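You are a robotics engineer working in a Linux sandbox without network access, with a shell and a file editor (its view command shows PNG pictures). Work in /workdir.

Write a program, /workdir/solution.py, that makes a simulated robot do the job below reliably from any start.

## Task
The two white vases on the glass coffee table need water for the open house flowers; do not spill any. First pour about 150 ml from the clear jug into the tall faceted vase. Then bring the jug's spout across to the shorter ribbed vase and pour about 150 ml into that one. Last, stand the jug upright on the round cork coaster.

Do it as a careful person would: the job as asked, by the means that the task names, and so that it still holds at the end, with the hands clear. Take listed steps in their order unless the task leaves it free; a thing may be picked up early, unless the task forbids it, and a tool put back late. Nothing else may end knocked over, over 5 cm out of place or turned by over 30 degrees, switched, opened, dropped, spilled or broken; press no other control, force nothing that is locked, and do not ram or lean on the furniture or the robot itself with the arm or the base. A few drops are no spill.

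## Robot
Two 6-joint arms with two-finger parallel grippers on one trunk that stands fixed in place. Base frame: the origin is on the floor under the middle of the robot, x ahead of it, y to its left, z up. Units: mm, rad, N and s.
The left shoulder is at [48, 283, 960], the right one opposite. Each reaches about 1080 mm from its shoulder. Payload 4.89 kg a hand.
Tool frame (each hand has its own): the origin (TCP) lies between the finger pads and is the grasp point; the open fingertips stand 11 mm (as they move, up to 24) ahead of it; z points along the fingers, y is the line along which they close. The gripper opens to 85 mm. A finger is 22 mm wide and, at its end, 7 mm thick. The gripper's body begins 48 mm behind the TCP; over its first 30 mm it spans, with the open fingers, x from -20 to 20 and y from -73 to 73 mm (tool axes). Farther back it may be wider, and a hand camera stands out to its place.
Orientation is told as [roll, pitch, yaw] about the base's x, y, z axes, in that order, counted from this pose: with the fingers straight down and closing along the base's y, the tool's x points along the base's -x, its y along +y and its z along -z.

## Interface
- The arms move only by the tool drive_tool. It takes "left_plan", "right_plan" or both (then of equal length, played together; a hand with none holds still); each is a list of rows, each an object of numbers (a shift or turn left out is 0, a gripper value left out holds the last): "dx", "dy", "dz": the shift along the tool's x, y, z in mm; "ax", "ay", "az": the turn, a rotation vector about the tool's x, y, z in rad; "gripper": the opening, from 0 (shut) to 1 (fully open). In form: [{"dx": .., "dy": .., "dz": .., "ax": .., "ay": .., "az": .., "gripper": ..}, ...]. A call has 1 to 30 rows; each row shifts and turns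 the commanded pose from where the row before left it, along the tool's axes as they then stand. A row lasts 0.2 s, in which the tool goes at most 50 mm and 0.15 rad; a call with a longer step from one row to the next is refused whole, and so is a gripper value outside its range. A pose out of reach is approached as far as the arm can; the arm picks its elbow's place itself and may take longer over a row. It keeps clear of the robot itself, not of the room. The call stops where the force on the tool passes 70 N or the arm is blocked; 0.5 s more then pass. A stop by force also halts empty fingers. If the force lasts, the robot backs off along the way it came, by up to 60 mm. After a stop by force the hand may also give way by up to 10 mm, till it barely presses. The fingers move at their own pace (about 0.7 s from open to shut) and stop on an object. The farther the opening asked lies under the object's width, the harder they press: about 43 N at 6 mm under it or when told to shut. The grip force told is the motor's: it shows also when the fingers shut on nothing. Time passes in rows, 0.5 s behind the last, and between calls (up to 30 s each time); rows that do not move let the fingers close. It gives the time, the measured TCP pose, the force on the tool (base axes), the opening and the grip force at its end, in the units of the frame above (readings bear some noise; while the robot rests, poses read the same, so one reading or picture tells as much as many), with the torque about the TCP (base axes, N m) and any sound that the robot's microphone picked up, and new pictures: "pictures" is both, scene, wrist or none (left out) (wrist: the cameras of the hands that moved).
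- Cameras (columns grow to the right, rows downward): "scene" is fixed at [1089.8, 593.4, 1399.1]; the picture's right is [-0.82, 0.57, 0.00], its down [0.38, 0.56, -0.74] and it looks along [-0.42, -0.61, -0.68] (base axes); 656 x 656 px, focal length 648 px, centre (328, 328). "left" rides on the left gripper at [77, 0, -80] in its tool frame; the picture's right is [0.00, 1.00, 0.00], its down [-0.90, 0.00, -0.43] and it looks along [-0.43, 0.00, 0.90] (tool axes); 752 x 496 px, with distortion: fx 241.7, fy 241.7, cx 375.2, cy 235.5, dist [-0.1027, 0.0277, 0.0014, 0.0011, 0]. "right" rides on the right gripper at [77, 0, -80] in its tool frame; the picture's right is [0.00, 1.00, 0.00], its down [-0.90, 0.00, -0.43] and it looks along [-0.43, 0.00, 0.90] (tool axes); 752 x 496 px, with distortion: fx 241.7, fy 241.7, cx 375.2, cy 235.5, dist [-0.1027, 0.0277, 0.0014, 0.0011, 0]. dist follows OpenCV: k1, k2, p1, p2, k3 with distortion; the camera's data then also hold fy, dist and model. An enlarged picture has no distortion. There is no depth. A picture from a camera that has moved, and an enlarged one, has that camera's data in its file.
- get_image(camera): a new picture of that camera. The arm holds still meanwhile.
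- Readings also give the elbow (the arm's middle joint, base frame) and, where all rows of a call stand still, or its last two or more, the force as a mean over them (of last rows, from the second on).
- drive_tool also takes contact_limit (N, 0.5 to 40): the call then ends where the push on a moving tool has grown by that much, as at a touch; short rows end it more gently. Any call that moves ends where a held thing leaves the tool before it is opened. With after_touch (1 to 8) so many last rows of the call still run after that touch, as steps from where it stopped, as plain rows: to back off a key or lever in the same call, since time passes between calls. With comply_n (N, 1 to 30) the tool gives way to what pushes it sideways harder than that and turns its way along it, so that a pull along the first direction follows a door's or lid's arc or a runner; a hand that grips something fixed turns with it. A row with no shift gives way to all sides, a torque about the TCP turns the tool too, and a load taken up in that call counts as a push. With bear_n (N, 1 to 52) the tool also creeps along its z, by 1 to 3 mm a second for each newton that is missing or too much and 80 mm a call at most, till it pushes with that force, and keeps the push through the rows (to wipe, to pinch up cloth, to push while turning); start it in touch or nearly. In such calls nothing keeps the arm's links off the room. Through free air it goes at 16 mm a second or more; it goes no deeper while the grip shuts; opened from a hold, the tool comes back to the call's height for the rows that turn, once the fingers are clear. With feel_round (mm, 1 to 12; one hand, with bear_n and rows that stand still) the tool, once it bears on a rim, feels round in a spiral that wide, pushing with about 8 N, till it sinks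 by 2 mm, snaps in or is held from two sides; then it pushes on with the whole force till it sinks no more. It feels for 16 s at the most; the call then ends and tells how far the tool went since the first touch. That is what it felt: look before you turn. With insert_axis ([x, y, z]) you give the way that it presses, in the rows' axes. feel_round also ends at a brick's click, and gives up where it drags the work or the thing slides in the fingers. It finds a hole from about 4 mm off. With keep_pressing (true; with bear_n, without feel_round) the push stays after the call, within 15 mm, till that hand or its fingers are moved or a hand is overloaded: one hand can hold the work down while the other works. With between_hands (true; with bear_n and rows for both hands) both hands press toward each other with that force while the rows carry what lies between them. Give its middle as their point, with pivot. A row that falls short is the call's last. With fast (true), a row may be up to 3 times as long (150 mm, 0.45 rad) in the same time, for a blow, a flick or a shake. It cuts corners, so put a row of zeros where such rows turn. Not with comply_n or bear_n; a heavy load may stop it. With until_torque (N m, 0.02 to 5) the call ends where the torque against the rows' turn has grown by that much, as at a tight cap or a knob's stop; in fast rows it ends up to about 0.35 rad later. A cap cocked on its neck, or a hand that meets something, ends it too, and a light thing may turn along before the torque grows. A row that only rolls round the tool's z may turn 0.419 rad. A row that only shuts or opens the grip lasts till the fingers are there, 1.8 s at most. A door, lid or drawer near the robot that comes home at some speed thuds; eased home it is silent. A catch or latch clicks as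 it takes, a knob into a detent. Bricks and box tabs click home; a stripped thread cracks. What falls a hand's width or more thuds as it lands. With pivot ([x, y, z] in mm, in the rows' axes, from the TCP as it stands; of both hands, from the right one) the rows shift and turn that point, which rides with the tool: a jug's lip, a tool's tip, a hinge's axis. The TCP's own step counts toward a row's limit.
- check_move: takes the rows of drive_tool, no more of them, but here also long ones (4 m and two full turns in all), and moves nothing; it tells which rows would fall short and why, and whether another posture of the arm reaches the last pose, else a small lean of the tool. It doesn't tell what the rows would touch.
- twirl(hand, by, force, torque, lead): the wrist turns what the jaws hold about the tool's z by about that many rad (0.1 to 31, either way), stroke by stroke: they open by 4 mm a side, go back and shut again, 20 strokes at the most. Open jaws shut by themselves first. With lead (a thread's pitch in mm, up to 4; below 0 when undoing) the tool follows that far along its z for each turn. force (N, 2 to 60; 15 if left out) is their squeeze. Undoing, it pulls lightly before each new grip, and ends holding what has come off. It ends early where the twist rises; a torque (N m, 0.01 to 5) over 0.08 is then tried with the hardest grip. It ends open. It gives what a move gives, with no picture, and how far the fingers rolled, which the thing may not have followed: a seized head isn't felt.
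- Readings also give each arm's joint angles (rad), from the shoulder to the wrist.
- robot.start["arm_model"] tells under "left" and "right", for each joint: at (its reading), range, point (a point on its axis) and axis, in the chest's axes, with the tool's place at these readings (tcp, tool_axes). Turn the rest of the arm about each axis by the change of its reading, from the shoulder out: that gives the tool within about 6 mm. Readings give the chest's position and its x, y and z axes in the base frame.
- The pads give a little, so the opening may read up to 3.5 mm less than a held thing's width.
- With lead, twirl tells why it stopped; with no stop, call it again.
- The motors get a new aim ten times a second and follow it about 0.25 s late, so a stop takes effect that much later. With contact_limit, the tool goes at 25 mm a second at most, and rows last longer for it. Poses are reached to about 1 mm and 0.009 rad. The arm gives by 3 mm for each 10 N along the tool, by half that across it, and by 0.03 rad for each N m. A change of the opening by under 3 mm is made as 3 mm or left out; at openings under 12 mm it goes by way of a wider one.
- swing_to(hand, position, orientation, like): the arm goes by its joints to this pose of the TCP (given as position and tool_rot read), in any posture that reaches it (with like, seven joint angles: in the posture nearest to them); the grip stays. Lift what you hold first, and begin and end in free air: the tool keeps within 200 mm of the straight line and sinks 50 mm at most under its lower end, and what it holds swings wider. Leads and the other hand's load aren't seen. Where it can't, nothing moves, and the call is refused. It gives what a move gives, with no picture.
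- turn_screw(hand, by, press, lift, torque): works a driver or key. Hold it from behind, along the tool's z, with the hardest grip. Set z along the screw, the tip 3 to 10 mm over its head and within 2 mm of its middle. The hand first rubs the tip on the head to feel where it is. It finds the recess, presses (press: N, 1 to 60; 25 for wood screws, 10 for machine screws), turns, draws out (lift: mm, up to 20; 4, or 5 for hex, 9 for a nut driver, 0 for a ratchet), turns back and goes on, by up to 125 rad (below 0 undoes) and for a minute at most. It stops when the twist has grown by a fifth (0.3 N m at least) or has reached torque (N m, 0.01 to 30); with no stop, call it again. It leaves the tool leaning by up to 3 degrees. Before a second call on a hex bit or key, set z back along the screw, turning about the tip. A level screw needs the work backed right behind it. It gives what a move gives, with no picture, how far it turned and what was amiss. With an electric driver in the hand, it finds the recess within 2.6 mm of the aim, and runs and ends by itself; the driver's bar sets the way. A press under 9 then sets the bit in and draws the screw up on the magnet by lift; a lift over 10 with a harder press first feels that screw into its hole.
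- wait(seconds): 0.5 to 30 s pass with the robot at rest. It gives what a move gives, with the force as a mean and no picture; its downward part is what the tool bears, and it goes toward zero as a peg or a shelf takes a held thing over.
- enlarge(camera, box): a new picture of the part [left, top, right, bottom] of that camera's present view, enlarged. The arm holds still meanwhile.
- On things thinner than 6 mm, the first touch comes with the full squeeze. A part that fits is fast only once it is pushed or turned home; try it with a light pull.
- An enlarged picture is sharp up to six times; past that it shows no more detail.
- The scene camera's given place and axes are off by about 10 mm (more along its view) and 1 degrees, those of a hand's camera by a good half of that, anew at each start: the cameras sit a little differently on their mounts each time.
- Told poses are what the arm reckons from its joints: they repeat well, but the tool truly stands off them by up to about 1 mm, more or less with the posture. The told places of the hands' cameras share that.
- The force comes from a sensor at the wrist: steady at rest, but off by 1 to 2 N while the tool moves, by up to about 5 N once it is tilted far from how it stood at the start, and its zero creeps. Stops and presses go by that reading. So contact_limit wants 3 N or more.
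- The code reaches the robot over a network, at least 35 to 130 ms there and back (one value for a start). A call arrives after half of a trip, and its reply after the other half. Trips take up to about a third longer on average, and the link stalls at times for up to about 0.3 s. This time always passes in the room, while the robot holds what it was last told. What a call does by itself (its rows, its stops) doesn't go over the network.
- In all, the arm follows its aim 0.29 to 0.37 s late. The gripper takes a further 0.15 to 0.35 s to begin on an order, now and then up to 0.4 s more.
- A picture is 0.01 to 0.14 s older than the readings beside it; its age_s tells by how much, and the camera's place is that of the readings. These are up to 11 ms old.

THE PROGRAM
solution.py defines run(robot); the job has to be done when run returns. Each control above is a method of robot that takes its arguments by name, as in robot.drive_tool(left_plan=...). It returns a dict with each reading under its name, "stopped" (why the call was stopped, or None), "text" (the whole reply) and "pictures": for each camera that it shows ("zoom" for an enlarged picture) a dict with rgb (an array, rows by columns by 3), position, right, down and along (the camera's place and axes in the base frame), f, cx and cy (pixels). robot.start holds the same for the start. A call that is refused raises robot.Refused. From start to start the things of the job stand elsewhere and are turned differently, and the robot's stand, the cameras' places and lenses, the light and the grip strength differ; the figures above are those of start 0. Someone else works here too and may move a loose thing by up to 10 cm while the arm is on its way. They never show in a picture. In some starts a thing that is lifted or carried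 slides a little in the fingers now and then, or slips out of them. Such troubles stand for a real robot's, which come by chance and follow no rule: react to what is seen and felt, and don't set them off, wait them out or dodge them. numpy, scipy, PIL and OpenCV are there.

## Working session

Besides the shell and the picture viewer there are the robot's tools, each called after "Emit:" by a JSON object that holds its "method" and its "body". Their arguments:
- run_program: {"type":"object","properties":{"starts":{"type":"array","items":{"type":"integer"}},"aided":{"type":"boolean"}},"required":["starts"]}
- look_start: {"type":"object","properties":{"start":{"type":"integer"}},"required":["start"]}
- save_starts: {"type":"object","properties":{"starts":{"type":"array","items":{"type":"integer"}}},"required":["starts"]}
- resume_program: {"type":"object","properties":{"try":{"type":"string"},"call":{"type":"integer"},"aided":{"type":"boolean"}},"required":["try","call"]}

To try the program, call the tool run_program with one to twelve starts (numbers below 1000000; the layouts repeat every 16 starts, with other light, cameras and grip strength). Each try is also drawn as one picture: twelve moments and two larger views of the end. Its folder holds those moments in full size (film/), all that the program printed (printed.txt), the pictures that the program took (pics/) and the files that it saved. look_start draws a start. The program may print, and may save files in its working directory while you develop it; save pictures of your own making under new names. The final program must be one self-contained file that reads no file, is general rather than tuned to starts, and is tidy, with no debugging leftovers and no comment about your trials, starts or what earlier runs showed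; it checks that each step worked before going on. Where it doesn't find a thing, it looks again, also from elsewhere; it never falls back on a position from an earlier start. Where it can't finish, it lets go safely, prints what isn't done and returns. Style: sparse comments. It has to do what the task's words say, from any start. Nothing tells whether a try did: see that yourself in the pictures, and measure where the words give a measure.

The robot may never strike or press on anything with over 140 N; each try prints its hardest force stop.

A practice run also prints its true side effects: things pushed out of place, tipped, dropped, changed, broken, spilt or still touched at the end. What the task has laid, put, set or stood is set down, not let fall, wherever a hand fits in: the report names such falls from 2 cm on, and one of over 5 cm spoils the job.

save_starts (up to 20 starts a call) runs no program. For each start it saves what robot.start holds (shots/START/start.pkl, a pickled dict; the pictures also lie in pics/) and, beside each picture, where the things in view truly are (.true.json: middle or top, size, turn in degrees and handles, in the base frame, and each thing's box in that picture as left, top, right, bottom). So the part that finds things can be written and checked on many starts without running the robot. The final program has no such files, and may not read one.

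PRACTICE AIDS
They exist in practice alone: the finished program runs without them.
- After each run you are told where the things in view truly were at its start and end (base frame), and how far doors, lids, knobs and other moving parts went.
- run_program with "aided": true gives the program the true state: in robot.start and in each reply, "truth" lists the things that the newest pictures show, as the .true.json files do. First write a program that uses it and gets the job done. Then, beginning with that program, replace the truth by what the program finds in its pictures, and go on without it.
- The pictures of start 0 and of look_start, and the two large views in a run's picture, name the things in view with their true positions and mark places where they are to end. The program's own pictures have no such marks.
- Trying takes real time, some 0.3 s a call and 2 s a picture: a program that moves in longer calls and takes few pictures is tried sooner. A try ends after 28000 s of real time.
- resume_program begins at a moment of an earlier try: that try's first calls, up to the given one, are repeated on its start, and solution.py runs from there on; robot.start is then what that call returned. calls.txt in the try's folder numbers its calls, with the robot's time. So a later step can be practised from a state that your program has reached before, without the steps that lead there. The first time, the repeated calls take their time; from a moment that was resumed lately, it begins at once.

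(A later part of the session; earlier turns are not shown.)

```bash
cd /workdir && ls runs/015_start35/pics | grep png | tail -32 | tr '\n' ' '; grep -n enlarge runs/015_start35/calls.txt | tail -22 | tr '\n' ';'
```

```text
081_zoom.png 082_zoom.png 084_zoom.png 085_zoom.png 086_zoom.png 087_zoom.png 091_zoom.png 092_zoom.png 157_zoom.png 164_zoom.png 190_zoom.png 191_zoom.png 192_zoom.png 193_zoom.png 195_zoom.png 196_zoom.png 197_zoom.png 198_zoom.png 202_zoom.png 203_zoom.png 280_zoom.png 287_zoom.png 301_zoom.png 302_zoom.png 304_zoom.png 305_zoom.png 306_zoom.png 307_zoom.png 309_zoom.png 310_zoom.png 318_zoom.png 319_zoom.png 162:162 220.3 s enlarge;163:163 220.5 s enlarge;164:164 220.6 s enlarge;165:165 220.7 s enlarge;167:167 224.2 s enlarge;168:168 224.3 s enlarge;169:169 224.5 s enlarge;170:170 224.6 s enlarge;173:173 232.6 s enlarge;174:174 232.7 s enlarge;246:246 312.7 s enlarge;252:252 318.2 s enlarge;265:265 343.5 s enlarge;266:266 343.7 s enlarge;268:268 347.5 s enlarge;269:269 347.6 s enlarge;270:270 347.8 s enlarge;271:271 348.0 s enlarge;273:273 350.6 s enlarge;274:274 350.7 s enlarge;281:281 366.7 s enlarge;282:282 366.8 s enlarge;
```

```bash
cd /workdir && ls && cat dev/mk.sh && wc -l dev/*.py
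```

```text
dev
pics
runs
shots
solution.py
start0
tab.py
#!/bin/bash
cd /workdir; if [ "$1" = final ]; then cp dev/main.py solution.py; else cat dev/main.py dev/wrap.py "$@" > solution.py; fi; python3 -m py_compile solution.py && rm -rf __pycache__
  148 dev/arm.py
   95 dev/base.py
   16 dev/dump.py
   18 dev/e1.py
   15 dev/e10.py
   27 dev/e2.py
   31 dev/e3.py
   47 dev/e4.py
   13 dev/e5.py
   16 dev/e6.py
   21 dev/e7.py
   28 dev/e8.py
   16 dev/e9.py
  769 dev/main.py
    8 dev/mont.py
   17 dev/rect.py
   33 dev/shape.py
    6 dev/showD.py
   31 dev/t_ba.py
   48 dev/t_flow.py
   10 dev/t_loc.py
   24 dev/t_reach.py
   15 dev/t_search.py
  207 dev/vis.py
   56 dev/wrap.py
 1715 total
```

```bash
cd /workdir && sed -n 1,400p dev/main.py
```

```text
"""Pours 150 ml from the jug into each of the two vases, then stands the jug on the coaster.

The left hand holds the jug by spreading its fingers inside the handle, which keeps it from
pivoting. The right hand carries a camera. A pose is a pair (position, rotation matrix).
"""
from itertools import product

import cv2
import numpy as np
from scipy.ndimage import gaussian_filter1d, map_coordinates
from scipy.optimize import least_squares
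from scipy.spatial.transform import Rotation

UP = np.array([0.0, 0.0, 1.0])
TABLE_Z = 460.0
CARRY_Z = 990.0  # of the jug's rim; its foot then clears everything on the table
DOSE = 150.0


class Trouble(Exception):
    """A step of the job could not be done."""


# ---------------------------------------------------------------- geometry

def unit(v):
    v = np.asarray(v, float)
    return v / np.linalg.norm(v, axis=-1, keepdims=True)


def turn(rotvec):
    return Rotation.from_rotvec(rotvec).as_matrix()


def about_z(angle):
    return turn([0, 0, angle])


def heading_of(rotation):
    return np.arctan2(rotation[1, 0], rotation[0, 0])


def axes(z, x):
    z = unit(z)
    x = unit(x - z * np.dot(z, x))
    return np.c_[x, np.cross(z, x), z]


def compose(a, b):
    return a[0] + a[1] @ b[0], a[1] @ b[1]


def inverse(pose):
    return -pose[1].T @ pose[0], pose[1].T


def raised(pose, by):
    return pose[0] + by * UP, pose[1]


def backed(pose, by):
    return pose[0] - by * pose[1][:, 2], pose[1]


def mean_pose(poses):
    return np.mean([p[0] for p in poses], 0), Rotation.from_matrix([p[1] for p in poses]).mean().as_matrix()


def step_between(a, b):
    return a[1].T @ (b[0] - a[0]), Rotation.from_matrix(a[1].T @ b[1]).as_rotvec()


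def gap(a, b):
    """The distance and the angle between two poses."""
    return np.linalg.norm(step_between(a, b), axis=1)


def between(a, b):
    """The straight way between two poses, as a function of the share gone."""
    rotvec = step_between(a, b)[1]
    return lambda s: (a[0] + s * (b[0] - a[0]), a[1] @ turn(s * rotvec))


# ---------------------------------------------------------------- seeing

class Outline:
    """The level, round edge by which a thing is seen. The thing's pose is that of this edge."""

    def __init__(self, name, height, radius, look, spout=0.0):
        self.name, self.height, self.radius, self.look, self.spout = name, height, radius, look, spout
        self.z = TABLE_Z + height
        angles = np.radians(np.arange(-180, 180, 3.0))
        radii = radius + spout * np.exp(-(angles / 0.333) ** 2)
        self.points = np.c_[radii * np.cos(angles), radii * np.sin(angles), 0 * angles]
        self.normals = unit(np.cross(np.roll(self.points, -1, 0) - np.roll(self.points, 1, 0), UP))


JUG = Outline("jug", 209, 48.8, "line", spout=13.1)
TALL = Outline("tall faceted vase", 281, 26.1, "hole")
RIBBED = Outline("ribbed vase", 197, 36.6, "hole")
COASTER = Outline("coaster", 6, 50.0, "cork")
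THINGS = (JUG, TALL, RIBBED, COASTER)


class View:
    """A picture, with its camera's told place corrected by that camera's mount."""

    def __init__(self, picture, camera):
        self.picture, self.camera = picture, camera
        self.axes = np.array([picture["right"], picture["down"], picture["along"]], float).T
        self.size = np.array(picture["rgb"].shape[1::-1])
        rgb = cv2.GaussianBlur(picture["rgb"].astype(np.float32), (0, 0), 0.7)
        self.brightness = np.log(rgb.mean(2) + 10)
        self.not_orange = 2 * (rgb[..., 2] - rgb[..., 0]) / (rgb.sum(2) + 30)

    @property
    def eye(self):
        return self.picture["position"] + self.axes @ self.camera.mount[:3]

    def project(self, points):
        local = (points - self.eye) @ self.axes @ turn(self.camera.mount[3:])
        depth = np.maximum(local[..., 2], 1.0)
        x, y = local[..., 0] / depth, local[..., 1] / depth
        pic = self.picture
        if "dist" in pic:
            k1, k2, p1, p2, k3 = pic["dist"]
            r2 = x * x + y * y
            gain = 1 + r2 * (k1 + r2 * (k2 + r2 * k3))
            x, y = (x * gain + 2 * p1 * x * y + p2 * (r2 + 2 * x * x),
                    y * gain + 2 * p2 * x * y + p1 * (r2 + 2 * y * y))
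        return np.stack([pic["cx"] + pic["f"] * x, pic["cy"] + pic.get("fy", pic["f"]) * y], -1)

    def shows(self, points):
        pixels = self.project(points)
        return np.all((pixels > 2) & (pixels < self.size - 2), -1)

    def sample(self, look, points):
        pixels = self.project(points) - 0.5
        image = self.not_orange if look == "cork" else self.brightness
        return map_coordinates(image, [pixels[..., 1], pixels[..., 0]], order=1, mode="nearest")


def ring_scores(view, outline, grid, cell):
    """How well a ring like the outline's fits at each place of a level grid."""
    image = cv2.GaussianBlur(view.sample(outline.look, grid), (0, 0), 0.7)
    slope = np.array(np.gradient(image)) * view.shows(grid)
    slope /= np.hypot(*slope) + 0.03
    half = int(outline.radius / cell) + 5
    offset = np.mgrid[-half:half + 1, -half:half + 1] * cell
    distance = np.hypot(*offset) + 1e-6

    def band(radius):
        weight = np.exp(-((distance - radius) / cell) ** 2)
        return weight / weight.sum()

    kernel = band(outline.radius)
    if outline.look == "line":
        kernel = (band(outline.radius + 2.5) - band(outline.radius - 2.5)) / 2
    return sum(cv2.filter2D(s, -1, kernel * o / distance) for s, o in zip(slope, offset))


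def candidates(views, outline, middle, reach, cell):
    """The likeliest places of the outline round middle, with the views' votes added up."""
    offsets = np.mgrid[-reach:reach:cell, -reach:reach:cell]
    grid = middle + np.stack([*offsets, 0 * offsets[0]], -1)
    maps = [ring_scores(view, outline, grid, cell) for view in views]
    slack = cv2.getStructuringElement(cv2.MORPH_ELLIPSE, (11, 11))
    votes = sum(cv2.dilate(m, slack) for m in maps) + 0.2 * sum(maps)
    for _ in range(3):
        place = grid[np.unravel_index(votes.argmax(), votes.shape)]
        votes[np.linalg.norm(grid - place, axis=-1) < 30] = -9
        yield place


class Sighting:
    """An outline traced in one view, and the pose that fits it best.

    spread tells how far the shift and the turn of the supposed pose may be off.
    """

    def __init__(self, view, outline, pose, spread, reaches=(4, 2, 1.2)):
        self.view, self.outline, self.pose = view, outline, pose

        def changed(x):
            return pose[0] + (x * spread)[:3], turn((x * spread)[3:]) @ pose[1]

        x = np.zeros(6)
        for reach in reaches:
            self.trace(reach)
            x = least_squares(lambda x: np.r_[self.misses(changed(x)), 0.3 * x], x,
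                              loss="cauchy", f_scale=reach / 4).x
            self.pose = changed(x)
        self.used[self.used] = np.abs(self.misses(self.pose)) < 0.5
        self.quality = self.used.mean()

    def trace(self, reach):
        position, rotation = self.pose
        view, look = self.view, self.outline.look
        points = position + self.outline.points @ rotation.T
        normals = self.outline.normals @ rotation.T
        offsets = np.arange(-reach - 3, reach + 3, 0.1)
        profile = view.sample(look, points[:, None] + offsets[:, None] * normals[:, None])
        if look == "line":
            response = 80 * gaussian_filter1d(profile, 9, order=2)
        else:
            response = 10 * gaussian_filter1d(profile, 5, order=1)
        response[:, np.abs(offsets) > reach] = 0
        self.used = (response.max(1) > 0.02) & view.shows(points)
        found = points + offsets[response.argmax(1), None] * normals
        self.pixels = view.project(found)
        along = view.project(found + np.cross(normals, rotation[:, 2])) - self.pixels
        per_mm = view.picture["f"] / np.maximum((found - view.eye) @ view.axes[:, 2], 1.0)
        self.across = unit(along[:, ::-1] * [1, -1] + 1e-9) / per_mm[:, None]

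    def misses(self, pose):
        """How far, in mm, the outline at this pose passes from each traced point."""
        pixels = self.view.project(pose[0] + self.outline.points @ pose[1].T)
        return ((pixels - self.pixels) * self.across).sum(1)[self.used]

    def standing(self, z):
        """The upright pose at this height on the line of sight."""
        ray = self.pose[0] - self.view.eye
        return self.view.eye + ray * (z - self.view.eye[2]) / ray[2], about_z(heading_of(self.pose[1]))


def spout_heading(view, position):
    headings = np.radians(np.arange(-180, 180, 2.0))
    spout = np.linalg.norm(JUG.points, axis=1) > JUG.radius + 3
    points = JUG.points[spout] + np.array([-3, 0, 3])[:, None, None] * JUG.normals[spout]
    inner, line, outer = view.sample("line", position + np.stack([points @ about_z(h).T for h in headings], 1))
    return headings[np.clip(np.minimum(inner, outer) - line, 0, 0.5).sum(1).argmax()]


class Camera:
    def __init__(self, robot, name, shift_error, turn_error):
        self.robot, self.name = robot, name
        self.mount = np.zeros(6)
        self.spread = np.repeat([shift_error, turn_error], 3)
        self.wide = View(robot.start["pictures"][name], self)

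    def look(self):
        self.wide = View(self.robot.get_image(camera=self.name)["pictures"][self.name], self)

    def enlarged(self, middle, reach):
        corners = self.wide.project(middle + np.array(list(product((-reach, reach), (-reach, reach), (0,)))))
        low, high = np.clip([corners.min(0), corners.max(0)], 0, self.wide.size)
        if not self.wide.shows(middle) or np.min(high - low) < 12:
            return None
        reply = self.robot.enlarge(camera=self.name, box=[int(v) for v in (*low, *high)])
        return View(reply["pictures"]["zoom"], self)

    def sight(self, outline, near, reach, tilt=0.01):
        """A sighting of the nearly upright thing within reach of the pose near, or None."""
        view = self.enlarged(near[0], reach + outline.radius + outline.spout)
        if view is None:
            return None
        for position in candidates([view], outline, near[0], reach + 60, 1.5):
            rotations = [near[1]]
            if outline.spout:
                position = Sighting(view, outline, (position, near[1]), [5, 5, 8, tilt, tilt, 0], (3, 1.5)).pose[0]
                heading = spout_heading(view, position)
                rotations += [about_z(heading), about_z(heading + np.pi)]  # the handle can pass for the spout
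            seen = max((Sighting(view, outline, (position, r), [5, 5, 8, tilt, tilt, 0.05]) for r in rotations),
                       key=lambda sighting: sighting.quality)
            off = seen.pose[0] - near[0]
            if seen.quality > 0.6 and abs(off[2]) < min(reach, 35) and np.hypot(*off[:2]) < 1.3 * reach:
                return seen
        return None


def calibrate(cameras, found):
    """Fits the cameras' mounts to all sightings; gives the things' poses and the worst mismatch."""
    first = 6 * len(cameras)
    guesses = {outline: seen[0].standing(outline.z) for outline, seen in found.items()}

    def unpack(x):
        for camera, mount in zip(cameras, x[:first].reshape(-1, 6)):
            camera.mount = mount * camera.spread
        return {outline: (pose[0] + shift[:3], about_z(0.02 * shift[3]) @ pose[1])
                for (outline, pose), shift in zip(guesses.items(), x[first:].reshape(-1, 4))}

    def misses(poses):
        return [sighting.misses(poses[outline]) for outline in found for sighting in found[outline]]

    def residuals(x):
        shifts = x[first:].reshape(-1, 4)
        return np.concatenate([x[:first], shifts[:, 2], 0.01 * shifts[:, 3], 0.25 * np.concatenate(misses(unpack(x)))])

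    poses = unpack(least_squares(residuals, np.zeros(first + 4 * len(found))).x)
    return poses, max(np.median(np.abs(m)) for m in misses(poses))


# ---------------------------------------------------------------- moving

FINGERS_DOWN = np.diag([-1.0, 1.0, -1.0])


def camera_pose(eye, target, top):
    """The tool pose whose camera looks from eye, past the fingers, at target, with top up in the picture."""
    rotation = axes(np.subtract(target, eye), np.array(top, float)) @ turn([0, 0.2, 0])
    return eye - rotation @ [77.0, 0.0, -80.0], rotation


class Arm:
    JOINTS = [0, 1, 3, 4, 5, 6]

    def __init__(self, robot, side):
        self.robot, self.side, self.state = robot, side, robot.start
        self.camera = Camera(robot, side, 4.0, 0.007)
        model, chest = robot.start["arm_model"][side], np.array(robot.start["chest position"])
        self.home = np.array(model["at"])[self.JOINTS]
        self.joint_axes = unit(np.array(model["axis"])[self.JOINTS])
        self.joint_points = np.array(model["point"])[self.JOINTS] + chest
        self.low, self.high = np.array(model["range"])[self.JOINTS].T
        self.tcp = np.array(model["tcp"]) + chest
        self.tool = Rotation.from_matrix(np.array(model["tool_axes"]).T).as_matrix()

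    def reading(self, name):
        return np.array(self.state[f"{self.side}_{name}"], float)

    @property
    def pose(self):
        return self.reading("position"), Rotation.from_euler("xyz", self.reading("tool_rot")).as_matrix() @ FINGERS_DOWN

    @property
    def time(self):
        return self.state["time_s"]

    @property
    def joints(self):
        return self.reading("joint angles")[self.JOINTS]

    def forward(self, joints):
        turns = turn(self.joint_axes * (joints - self.home)[:, None])
        rotation, shift, points, directions = np.eye(3), np.zeros(3), [], []
        for point, axis, own in zip(self.joint_points, self.joint_axes, turns):
            points.append(rotation @ point + shift)
            directions.append(rotation @ axis)
            shift, rotation = shift + rotation @ (point - own @ point), rotation @ own
        return rotation @ self.tcp + shift, rotation @ self.tool, np.array(points), np.array(directions)

    def solve(self, pose, posture):
        """Joint angles in this posture that reach the pose, clear of the trunk and with some reserve, or None."""
        joints = posture
        for _ in range(40):
            position, rotation, points, directions = self.forward(joints)
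            error = np.r_[(pose[0] - position) / 300, Rotation.from_matrix(pose[1] @ rotation.T).as_rotvec()]
            if np.abs(error).max() < 1e-3:
                wrist = points[3:, :2]
                clear = wrist[:, 0].min() > 255 and np.linalg.norm(wrist, axis=1).min() > 295
                return joints if clear and joints[2] > 0.25 and np.sin(joints[4]) * np.sign(posture[4]) > 0.2 else None
            jacobian = np.c_[np.cross(directions, position - points) / 300, directions].T
            change = jacobian.T @ np.linalg.solve(jacobian @ jacobian.T + 1e-4 * np.eye(6), error)
            joints = np.clip(joints + change * min(1, 0.4 / np.abs(change).max()), self.low + 0.05, self.high - 0.05)
        return None

    def reaches(self, poses, joints):
        for pose in poses:
            joints = self.solve(pose, joints)
            if joints is None:
                return False
        return True

    def drive(self, rows, **options):
        self.state = self.robot.drive_tool(**{f"{self.side}_plan": rows}, **options)
        return self.state["stopped"]

    def follow(self, way, step=35.0, angle=0.12, contact_limit=None):
        """Goes along a way, easing in and out. Returns False where a touch ended it."""
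        poses = [way(s) for s in np.linspace(0, 1, 21)]
        count = int(np.ceil(32 * np.max([gap(a, b) / [step, angle] for a, b in zip(poses, poses[1:])]))) + 1
        legs = int(np.ceil(count / 29))
        eased = (1 - np.cos(np.linspace(0, np.pi, int(np.ceil(count / legs)) + 1)[1:])) / 2
        options = {"contact_limit": contact_limit} if contact_limit else {}
        for leg in range(legs):
            poses = [self.pose] + [way((leg + s) / legs) for s in eased]
            steps = [np.concatenate(step_between(a, b)).tolist() for a, b in zip(poses, poses[1:])]
            stopped = self.drive([dict(zip(("dx", "dy", "dz", "ax", "ay", "az"), s)) for s in steps], **options)
            if stopped and contact_limit:
                return False
            if stopped or np.any(gap(self.pose, poses[-1]) > [15, 0.1]):
                raise Trouble(f"the {self.side} arm did not get to its pose ({stopped or 'out of reach'})")
        return True

    def move(self, pose, **options):
        return self.follow(between(self.pose, pose), **options)

    def swing(self, pose, posture):
        angles = Rotation.from_matrix(pose[1] @ FINGERS_DOWN).as_euler("xyz")
        self.state = self.robot.swing_to(hand=self.side, position=pose[0].tolist(), orientation=angles.tolist(),
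                                         like=np.insert(self.solve(pose, posture), 2, 0).tolist())
        if self.state["stopped"]:
            raise Trouble(f"the {self.side} arm was stopped ({self.state['stopped']})")

    def look_from(self, eye, target, top):
        self.move(camera_pose(eye, target, top))
        self.camera.look()

    def grip(self, opening):
        self.drive([{"gripper": opening / 85}])
```

```bash
cd /workdir && sed -n 400,800p dev/main.py
```

```text
        self.drive([{"gripper": opening / 85}])
        return float(self.reading("opening"))

    def load(self):
        """The downward force on the resting tool, in N."""
        self.state = self.robot.wait(seconds=0.5)
        return -self.reading("mean force")[2]


# ---------------------------------------------------------------- measuring

def capacity(tilt):
    """The ml that the jug holds at this tilt (degrees, 55 to 86)."""
    return 402 - 29.6 * (tilt - 72) + 0.3 * (tilt - 72) ** 2


def flow(above_lip):
    """The ml a second that run out while so many ml stand higher than the lip."""
    return 14.5 * (np.maximum(above_lip, 0) / 50) ** 1.3


class Meter:
    """Tells how much has been poured.

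    The force sensor's zero jumps with every move, so the jug can't just be weighed. The flow is
    followed for every possible filling instead, and each is rated by the loss of weight felt at rest.
    """

    def __init__(self, time, tilt):
        self.filling = np.arange(30.0, 1100.0)
        self.water = self.filling.copy()
        self.zero, self.misfit = np.zeros_like(self.water), np.zeros_like(self.water)
        self.time, self.tilt, self.doubt, self.readings = time, tilt, 1e8, 0

    def advance(self, time):
        for _ in range(20):
            self.water -= flow(self.water - capacity(self.tilt)) * (time - self.time) / 20
        self.time = time

    def tilted(self, time, tilt):
        self.advance(time)
        self.tilt, self.readings = tilt, 0
        self.doubt += 60 ** 2

    def weighed(self, time, load):
        self.advance(time)
        self.readings += 1
        self.doubt += 1.3 ** 2  # the zero's creep
        variance = self.doubt + 1.9 ** 2
        miss = load / 0.00981 - self.water - self.zero
        self.misfit += miss ** 2 / variance
        self.zero += miss * self.doubt / variance
        self.doubt *= 1 - self.doubt / variance

    def estimate(self):
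        """The ml poured so far and the ml that stand higher than the lip."""
        weights = np.exp((self.misfit.min() - self.misfit) / 2)
        return np.average([self.filling - self.water, self.water - capacity(self.tilt)], 1, weights)


# ---------------------------------------------------------------- the job

# In the jug's frame: the origin is the middle of the rim, x points to the spout.
LIP = np.array([61.5, 0.0, -1.0])
IN_HANDLE = np.array([-71.0, -12.0, -83.0]), axes([0, -1, 0], np.array([-1.0, 0, 0]))
ON_HANDLE = np.array([-78.0, 0.0, -17.0])
SIDEWAYS = np.array([0.3, 0.7, 2.0, 1.3, -1.9, -1.5])  # the posture with wrist travel for pouring

# Eye, target and the picture's top.
LEFT_VIEWS = [([700, 260, 1150], [810, 160, 620], [-1, 0, 0]), ([660, 400, 1080], [780, 200, 620], [-0.2, 1, 0]),
              ([600, 300, 1200], [800, 100, 620], [-1, 0, 0]), ([760, 380, 1100], [820, 200, 620], [-1, 0.5, 0])]
RIGHT_VIEWS = [([690, -130, 1190], [800, 130, 620], [-1, -0.3, 0]), ([720, -340, 1190], [800, 100, 640], [-0.2, -1, 0]),
               ([560, -260, 1230], [800, 100, 640], [-1, -0.5, 0]), ([820, -230, 1170], [820, 120, 640], [0, -1, 0])]
TABLE_MIDDLE = np.array([820.0, 100.0, TABLE_Z])


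class Job:
    def __init__(self, robot):
        self.hand, self.watcher = Arm(robot, "left"), Arm(robot, "right")
        self.scene = Camera(robot, "scene", 12.0, 0.017)
        self.places = {}
        self.hold = None  # the tool's pose in the jug's frame, while it is held

    # ---- looking

    def survey(self):
        """Finds all things and calibrates the cameras on them."""
        hands = [self.hand.camera, self.watcher.camera]
        for _ in range(3):
            found = {}
            for number, (left, right) in enumerate(zip(LEFT_VIEWS, RIGHT_VIEWS)):
                self.watcher.look_from(*right)
                self.hand.look_from(*left)
                for thing in THINGS:
                    self.collect(thing, hands, found)
                if number and len(found) == len(THINGS):
                    break
            missing = [thing.name for thing in THINGS if thing not in found]
            if missing:
                raise Trouble("could not find the " + " and the ".join(missing))
            self.places, mismatch = calibrate(hands + [self.scene], found)
            if mismatch < 2.5:
                return
            for camera in hands + [self.scene]:
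                camera.mount = np.zeros(6)
        raise Trouble("the views of the table do not agree")

    def collect(self, thing, hands, found):
        if thing in found:
            places, cameras = [found[thing][0].standing(thing.z)[0]], hands
        else:
            places = candidates([c.wide for c in hands], thing, TABLE_MIDDLE + thing.height * UP, 600, 2.0)
            cameras = hands + [self.scene]
        for place in places:
            seen = [camera.sight(thing, (place, np.eye(3)), 7 * camera.spread[0]) for camera in cameras]
            seen = [s for s in seen if s and s.quality > 0.8]
            if len(seen) > 1 or thing in found:
                found.setdefault(thing, []).extend(seen)
                return

    def glance(self, thing, near, reaches=(20, 130), tilt=0.01):
        """Sightings of the thing near a pose, the best first."""
        for reach in reaches:
            seen = [camera.sight(thing, near, reach, tilt) for camera in (self.watcher.camera, self.scene)]
            seen = [s for s in seen if s and (reach == reaches[0] or s.quality > 0.75)]
            if seen:
                return sorted(seen, key=lambda s: -s.quality)
        return []

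    def search(self, thing, near, **options):
        """Like glance, but from other viewpoints too if need be."""
        for view in [None] + RIGHT_VIEWS[::-1]:
            if view:
                self.watcher.look_from(*view)
            seen = self.glance(thing, near, **options)
            if seen:
                return seen
        raise Trouble(f"lost sight of the {thing.name}")

    def has_moved(self, thing, may_be_hidden=False):
        """Looks at a standing thing again and notes its new place, if it has one."""
        old = self.places[thing]
        seen = self.glance(thing, old) if may_be_hidden else self.search(thing, old)
        news = [s.standing(old[0][2]) for s in seen if s.quality > seen[0].quality - 0.1]
        slack = [2.5, 0.04] if thing is JUG else [5, np.inf]
        if not news or any(np.all(gap(old, new) < slack) for new in news):
            return False
        self.places[thing] = mean_pose(news)
        return True

    def check_hold(self):
        """Sees how the upright jug sits in the hand."""
        seen = self.search(JUG, self.jug, reaches=(25, 60), tilt=0.05)
        seen = [s for s in seen if s.quality > seen[0].quality - 0.1]
        rotation = mean_pose([s.pose for s in seen])[1]
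        # One view tells depth poorly: take the point nearest to the lines of sight and, weakly, the hand's word.
        weights, points = [0.1 * np.eye(3)], [self.hand.pose[0] - rotation @ self.hold[0]]
        for sighting in seen:
            ray = unit(sighting.pose[0] - sighting.view.eye)
            weights.append(np.eye(3) - np.outer(ray, ray))
            points.append(sighting.pose[0])
        position = np.linalg.solve(sum(weights), sum(w @ p for w, p in zip(weights, points)))
        self.hold = compose(inverse((position, rotation)), self.hand.pose)
        if np.any(gap(self.hold, IN_HANDLE) > [35, 0.3]):
            raise Trouble("the jug has slipped in the hand")

    # ---- the jug in the hand

    @property
    def jug(self):
        return compose(self.hand.pose, inverse(self.hold))

    @property
    def jug_tilt(self):
        return np.degrees(np.arccos(self.jug[1][2, 2]))

    def bring(self, jug, **options):
        return self.hand.move(compose(jug, self.hold), **{"step": 22, "angle": 0.06, **options})

    def lift(self):
        position, rotation = self.jug
        self.bring((np.r_[position[:2], CARRY_Z], about_z(heading_of(rotation))))

    def can_take(self, jug):
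        grasp = compose(jug, IN_HANDLE)
        way = [raised(backed(grasp, 80), 250), backed(grasp, 80), grasp, raised(grasp, CARRY_Z - JUG.z)]
        return np.radians(25) < heading_of(jug[1]) < np.radians(115) and self.hand.reaches(way, SIDEWAYS)

    def turn_jug(self):
        """Spins the jug on the table by its handle, round the side away from the vases."""
        position, rotation = self.places[JUG]
        start = (heading_of(rotation) + np.radians(120)) % (2 * np.pi) - np.radians(120)
        ends = sorted(np.radians([45, 55, 65, 75, 85, 95, 105]), key=lambda end: abs(end - start))
        for end, side in product(ends, (1.0, -1.0)):
            pinch = ON_HANDLE, axes(-UP, np.array([side, 0, 0]))

            def way(s):
                return compose((position, about_z(start + s * (end - start))), pinch)

            poses = [raised(way(0), 180)] + [way(s) for s in np.linspace(0, 1, 12)] + [raised(way(1), 180)]
            takes = all(self.can_take((position, about_z(end + error))) for error in (-0.06, 0.06))
            if takes and self.hand.reaches(poses, self.hand.home):
                break
        else:
            raise Trouble("the jug's handle is out of reach")
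        self.hand.swing(poses[0], self.hand.home)
        self.hand.grip(55)
        if self.has_moved(JUG):
            return
        if self.hand.move(way(0), contact_limit=6) and 12 < self.hand.grip(0) < 28:
            self.hand.follow(way, step=8, angle=0.07)
        self.hand.grip(55)
        self.hand.move(raised(self.hand.pose, 180), step=20)
        self.has_moved(JUG)

    def take_jug(self):
        """One attempt to get the fingers into the handle and spread them."""
        grasp = compose(self.places[JUG], IN_HANDLE)
        above = raised(backed(grasp, 80), 250)
        self.hand.swing(above, SIDEWAYS)
        self.hand.grip(25)
        if self.has_moved(JUG):
            return False
        if self.hand.move(backed(grasp, 80), contact_limit=8) and not self.has_moved(JUG):
            if self.hand.move(grasp, step=10, contact_limit=5) and not self.has_moved(JUG):
                if 64 < self.hand.grip(85) < 83:
                    return True
                self.hand.grip(25)
            self.hand.move(backed(grasp, 80), step=15)
        self.hand.move(above)
        self.has_moved(JUG)
        return False

    def pick_up(self):
        for _ in range(6):
            if not self.can_take(self.places[JUG]):
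                self.turn_jug()
            elif self.take_jug():
                break
        else:
            raise Trouble("could not get hold of the jug")
        self.hold = IN_HANDLE
        empty = self.hand.load()
        self.bring(raised(self.places[JUG], 40), step=4)
        if self.hand.load() - empty < 4:
            raise Trouble("the jug did not come up with the hand")
        self.check_hold()
        self.lift()

    # ---- pouring

    def pouring(self, vase, heading, tilt):
        """The jug's pose at this tilt (degrees) on its way from upright to over the vase's mouth."""
        tilts = [0, 30, 55, 66]
        back = np.interp(tilt, tilts, [120, 60, vase.radius - 14, vase.radius - 18])
        over = np.interp(tilt, tilts, [165, 128, 58, 19])
        rotation = about_z(heading) @ turn([0, np.radians(tilt), 0])
        return self.places[vase][0] + about_z(heading) @ [-back, 0, over] - rotation @ LIP, rotation

    def tilt(self, vase, heading, start, end, angle=0.05):
        self.hand.follow(lambda s: compose(self.pouring(vase, heading, start + s * (end - start)), self.hold),
                         step=18, angle=angle)

    def pouring_heading(self, vase, other):
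        """A heading of the spout that the arm can pour with, clear of the other vase."""
        for heading in np.radians([40, 50, 30, 60, 20, 70, 10, 80, 0, 90]):
            jugs = [self.pouring(vase, heading, tilt) for tilt in (0, 30, 55, 70, 86)]
            tools = [compose(jug, self.hold) for jug in jugs]
            body = [jug[0] - depth * jug[1][:, 2] for jug in jugs for depth in (30, 100, 160)]
            body += [backed(tool, by)[0] for tool in tools for by in (0, 80, 160, 240, 320)]
            offsets = np.array(body) - self.places[other][0]
            room = np.hypot(np.maximum(np.hypot(*offsets.T[:2]) - 50, 0), np.maximum(offsets[:, 2], 0))
            if room.min() > 78 and self.hand.reaches(tools, self.hand.joints):
                return heading
        raise Trouble(f"found no way to pour into the {vase.name}")

    def aim(self, vase, other, tilt):
        """Brings the spout over the vase's mouth, tilted short of pouring; gives its heading."""
        for _ in range(5):
            heading = self.pouring_heading(vase, other)
            upright = self.pouring(vase, heading, 0)
            self.bring(raised(upright, CARRY_Z - upright[0][2]))
            if self.has_moved(vase) | self.has_moved(other, may_be_hidden=True):
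                continue
            self.bring(upright)
            self.check_hold()
            if not self.has_moved(vase, may_be_hidden=True):
                self.tilt(vase, heading, 0, tilt)
                aimed_at = self.places[vase]
                if not self.has_moved(vase, may_be_hidden=True):
                    return heading
                self.places[vase], moved_to = aimed_at, self.places[vase]
                self.tilt(vase, heading, tilt, 0)
                self.places[vase] = moved_to
            self.lift()
        raise Trouble(f"the {vase.name} does not stay in one place")

    def pour(self, vase, other):
        tilt = 55.0
        heading = self.aim(vase, other, tilt)
        meter = Meter(self.hand.time, self.jug_tilt)
        while True:
            load = self.hand.load()
            meter.weighed(self.hand.time, load)
            poured, above_lip = meter.estimate()
            poured += 1.1 * flow(above_lip)  # it runs on that long before the spout is up
            if poured + 0.5 * flow(above_lip) > DOSE or tilt > 86:
                break
            more = (min(DOSE - poured + 14, 58) - above_lip) / (capacity(tilt) - capacity(tilt + 1))
            if meter.readings >= 4 and (more > 0.8 or above_lip < 6):
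                more = np.clip(more, 0.5, 1.8)
                self.tilt(vase, heading, tilt, tilt + more)
                tilt += more
                meter.tilted(self.hand.time, self.jug_tilt)
        self.tilt(vase, heading, tilt, tilt - 8, angle=0.1)
        self.tilt(vase, heading, tilt - 8, 0)
        self.lift()
        if abs(poured - DOSE) > 20:
            raise Trouble(f"about {poured:.0f} ml went into the {vase.name}")
        print(f"Poured about {poured:.0f} ml into the {vase.name}.")

    # ---- setting down

    def standing_pose(self, foot):
        for heading in np.radians([55, 45, 65, 35, 75, 25, 90, 15, 105, 0]):
            jug = foot + JUG.height * UP, about_z(heading)
            tool = compose(jug, self.hold)
            way = [raised(tool, CARRY_Z - jug[0][2]), tool, backed(tool, 80), raised(backed(tool, 80), 250)]
            if self.hand.reaches(way, self.hand.joints):
                return jug
        raise Trouble("the place for the jug is out of reach")

    def let_go(self, jug):
        """Lowers the jug till it stands, and draws the hand out of the handle."""
        self.bring(raised(jug, 15))
        if self.bring(raised(jug, -12), step=1.2, contact_limit=7):
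            raise Trouble("felt nothing under the jug")
        self.hand.grip(25)
        self.hold, self.places[JUG] = None, jug
        self.hand.move(backed(self.hand.pose, 80), step=12)
        self.hand.move(raised(self.hand.pose, 250))

    def stand_on_coaster(self):
        for _ in range(5):
            jug = self.standing_pose(self.places[COASTER][0])
            self.bring(raised(jug, CARRY_Z - jug[0][2]))
            if self.has_moved(COASTER):
                continue
            self.bring(raised(jug, 130))
            self.check_hold()
            if not self.has_moved(COASTER, may_be_hidden=True):
                self.bring(raised(jug, 30))
                if not self.has_moved(COASTER, may_be_hidden=True):
                    break
            self.lift()
        else:
            raise Trouble("the coaster does not stay in one place")
        self.let_go(jug)
        self.has_moved(JUG)
        if gap(self.places[JUG], jug)[0] > 15:
            raise Trouble("the jug does not stand in the middle of the coaster")


def run(robot):
    job = Job(robot)
    job.survey()
    job.pick_up()
    job.pour(TALL, RIBBED)
    job.pour(RIBBED, TALL)
    job.stand_on_coaster()
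```

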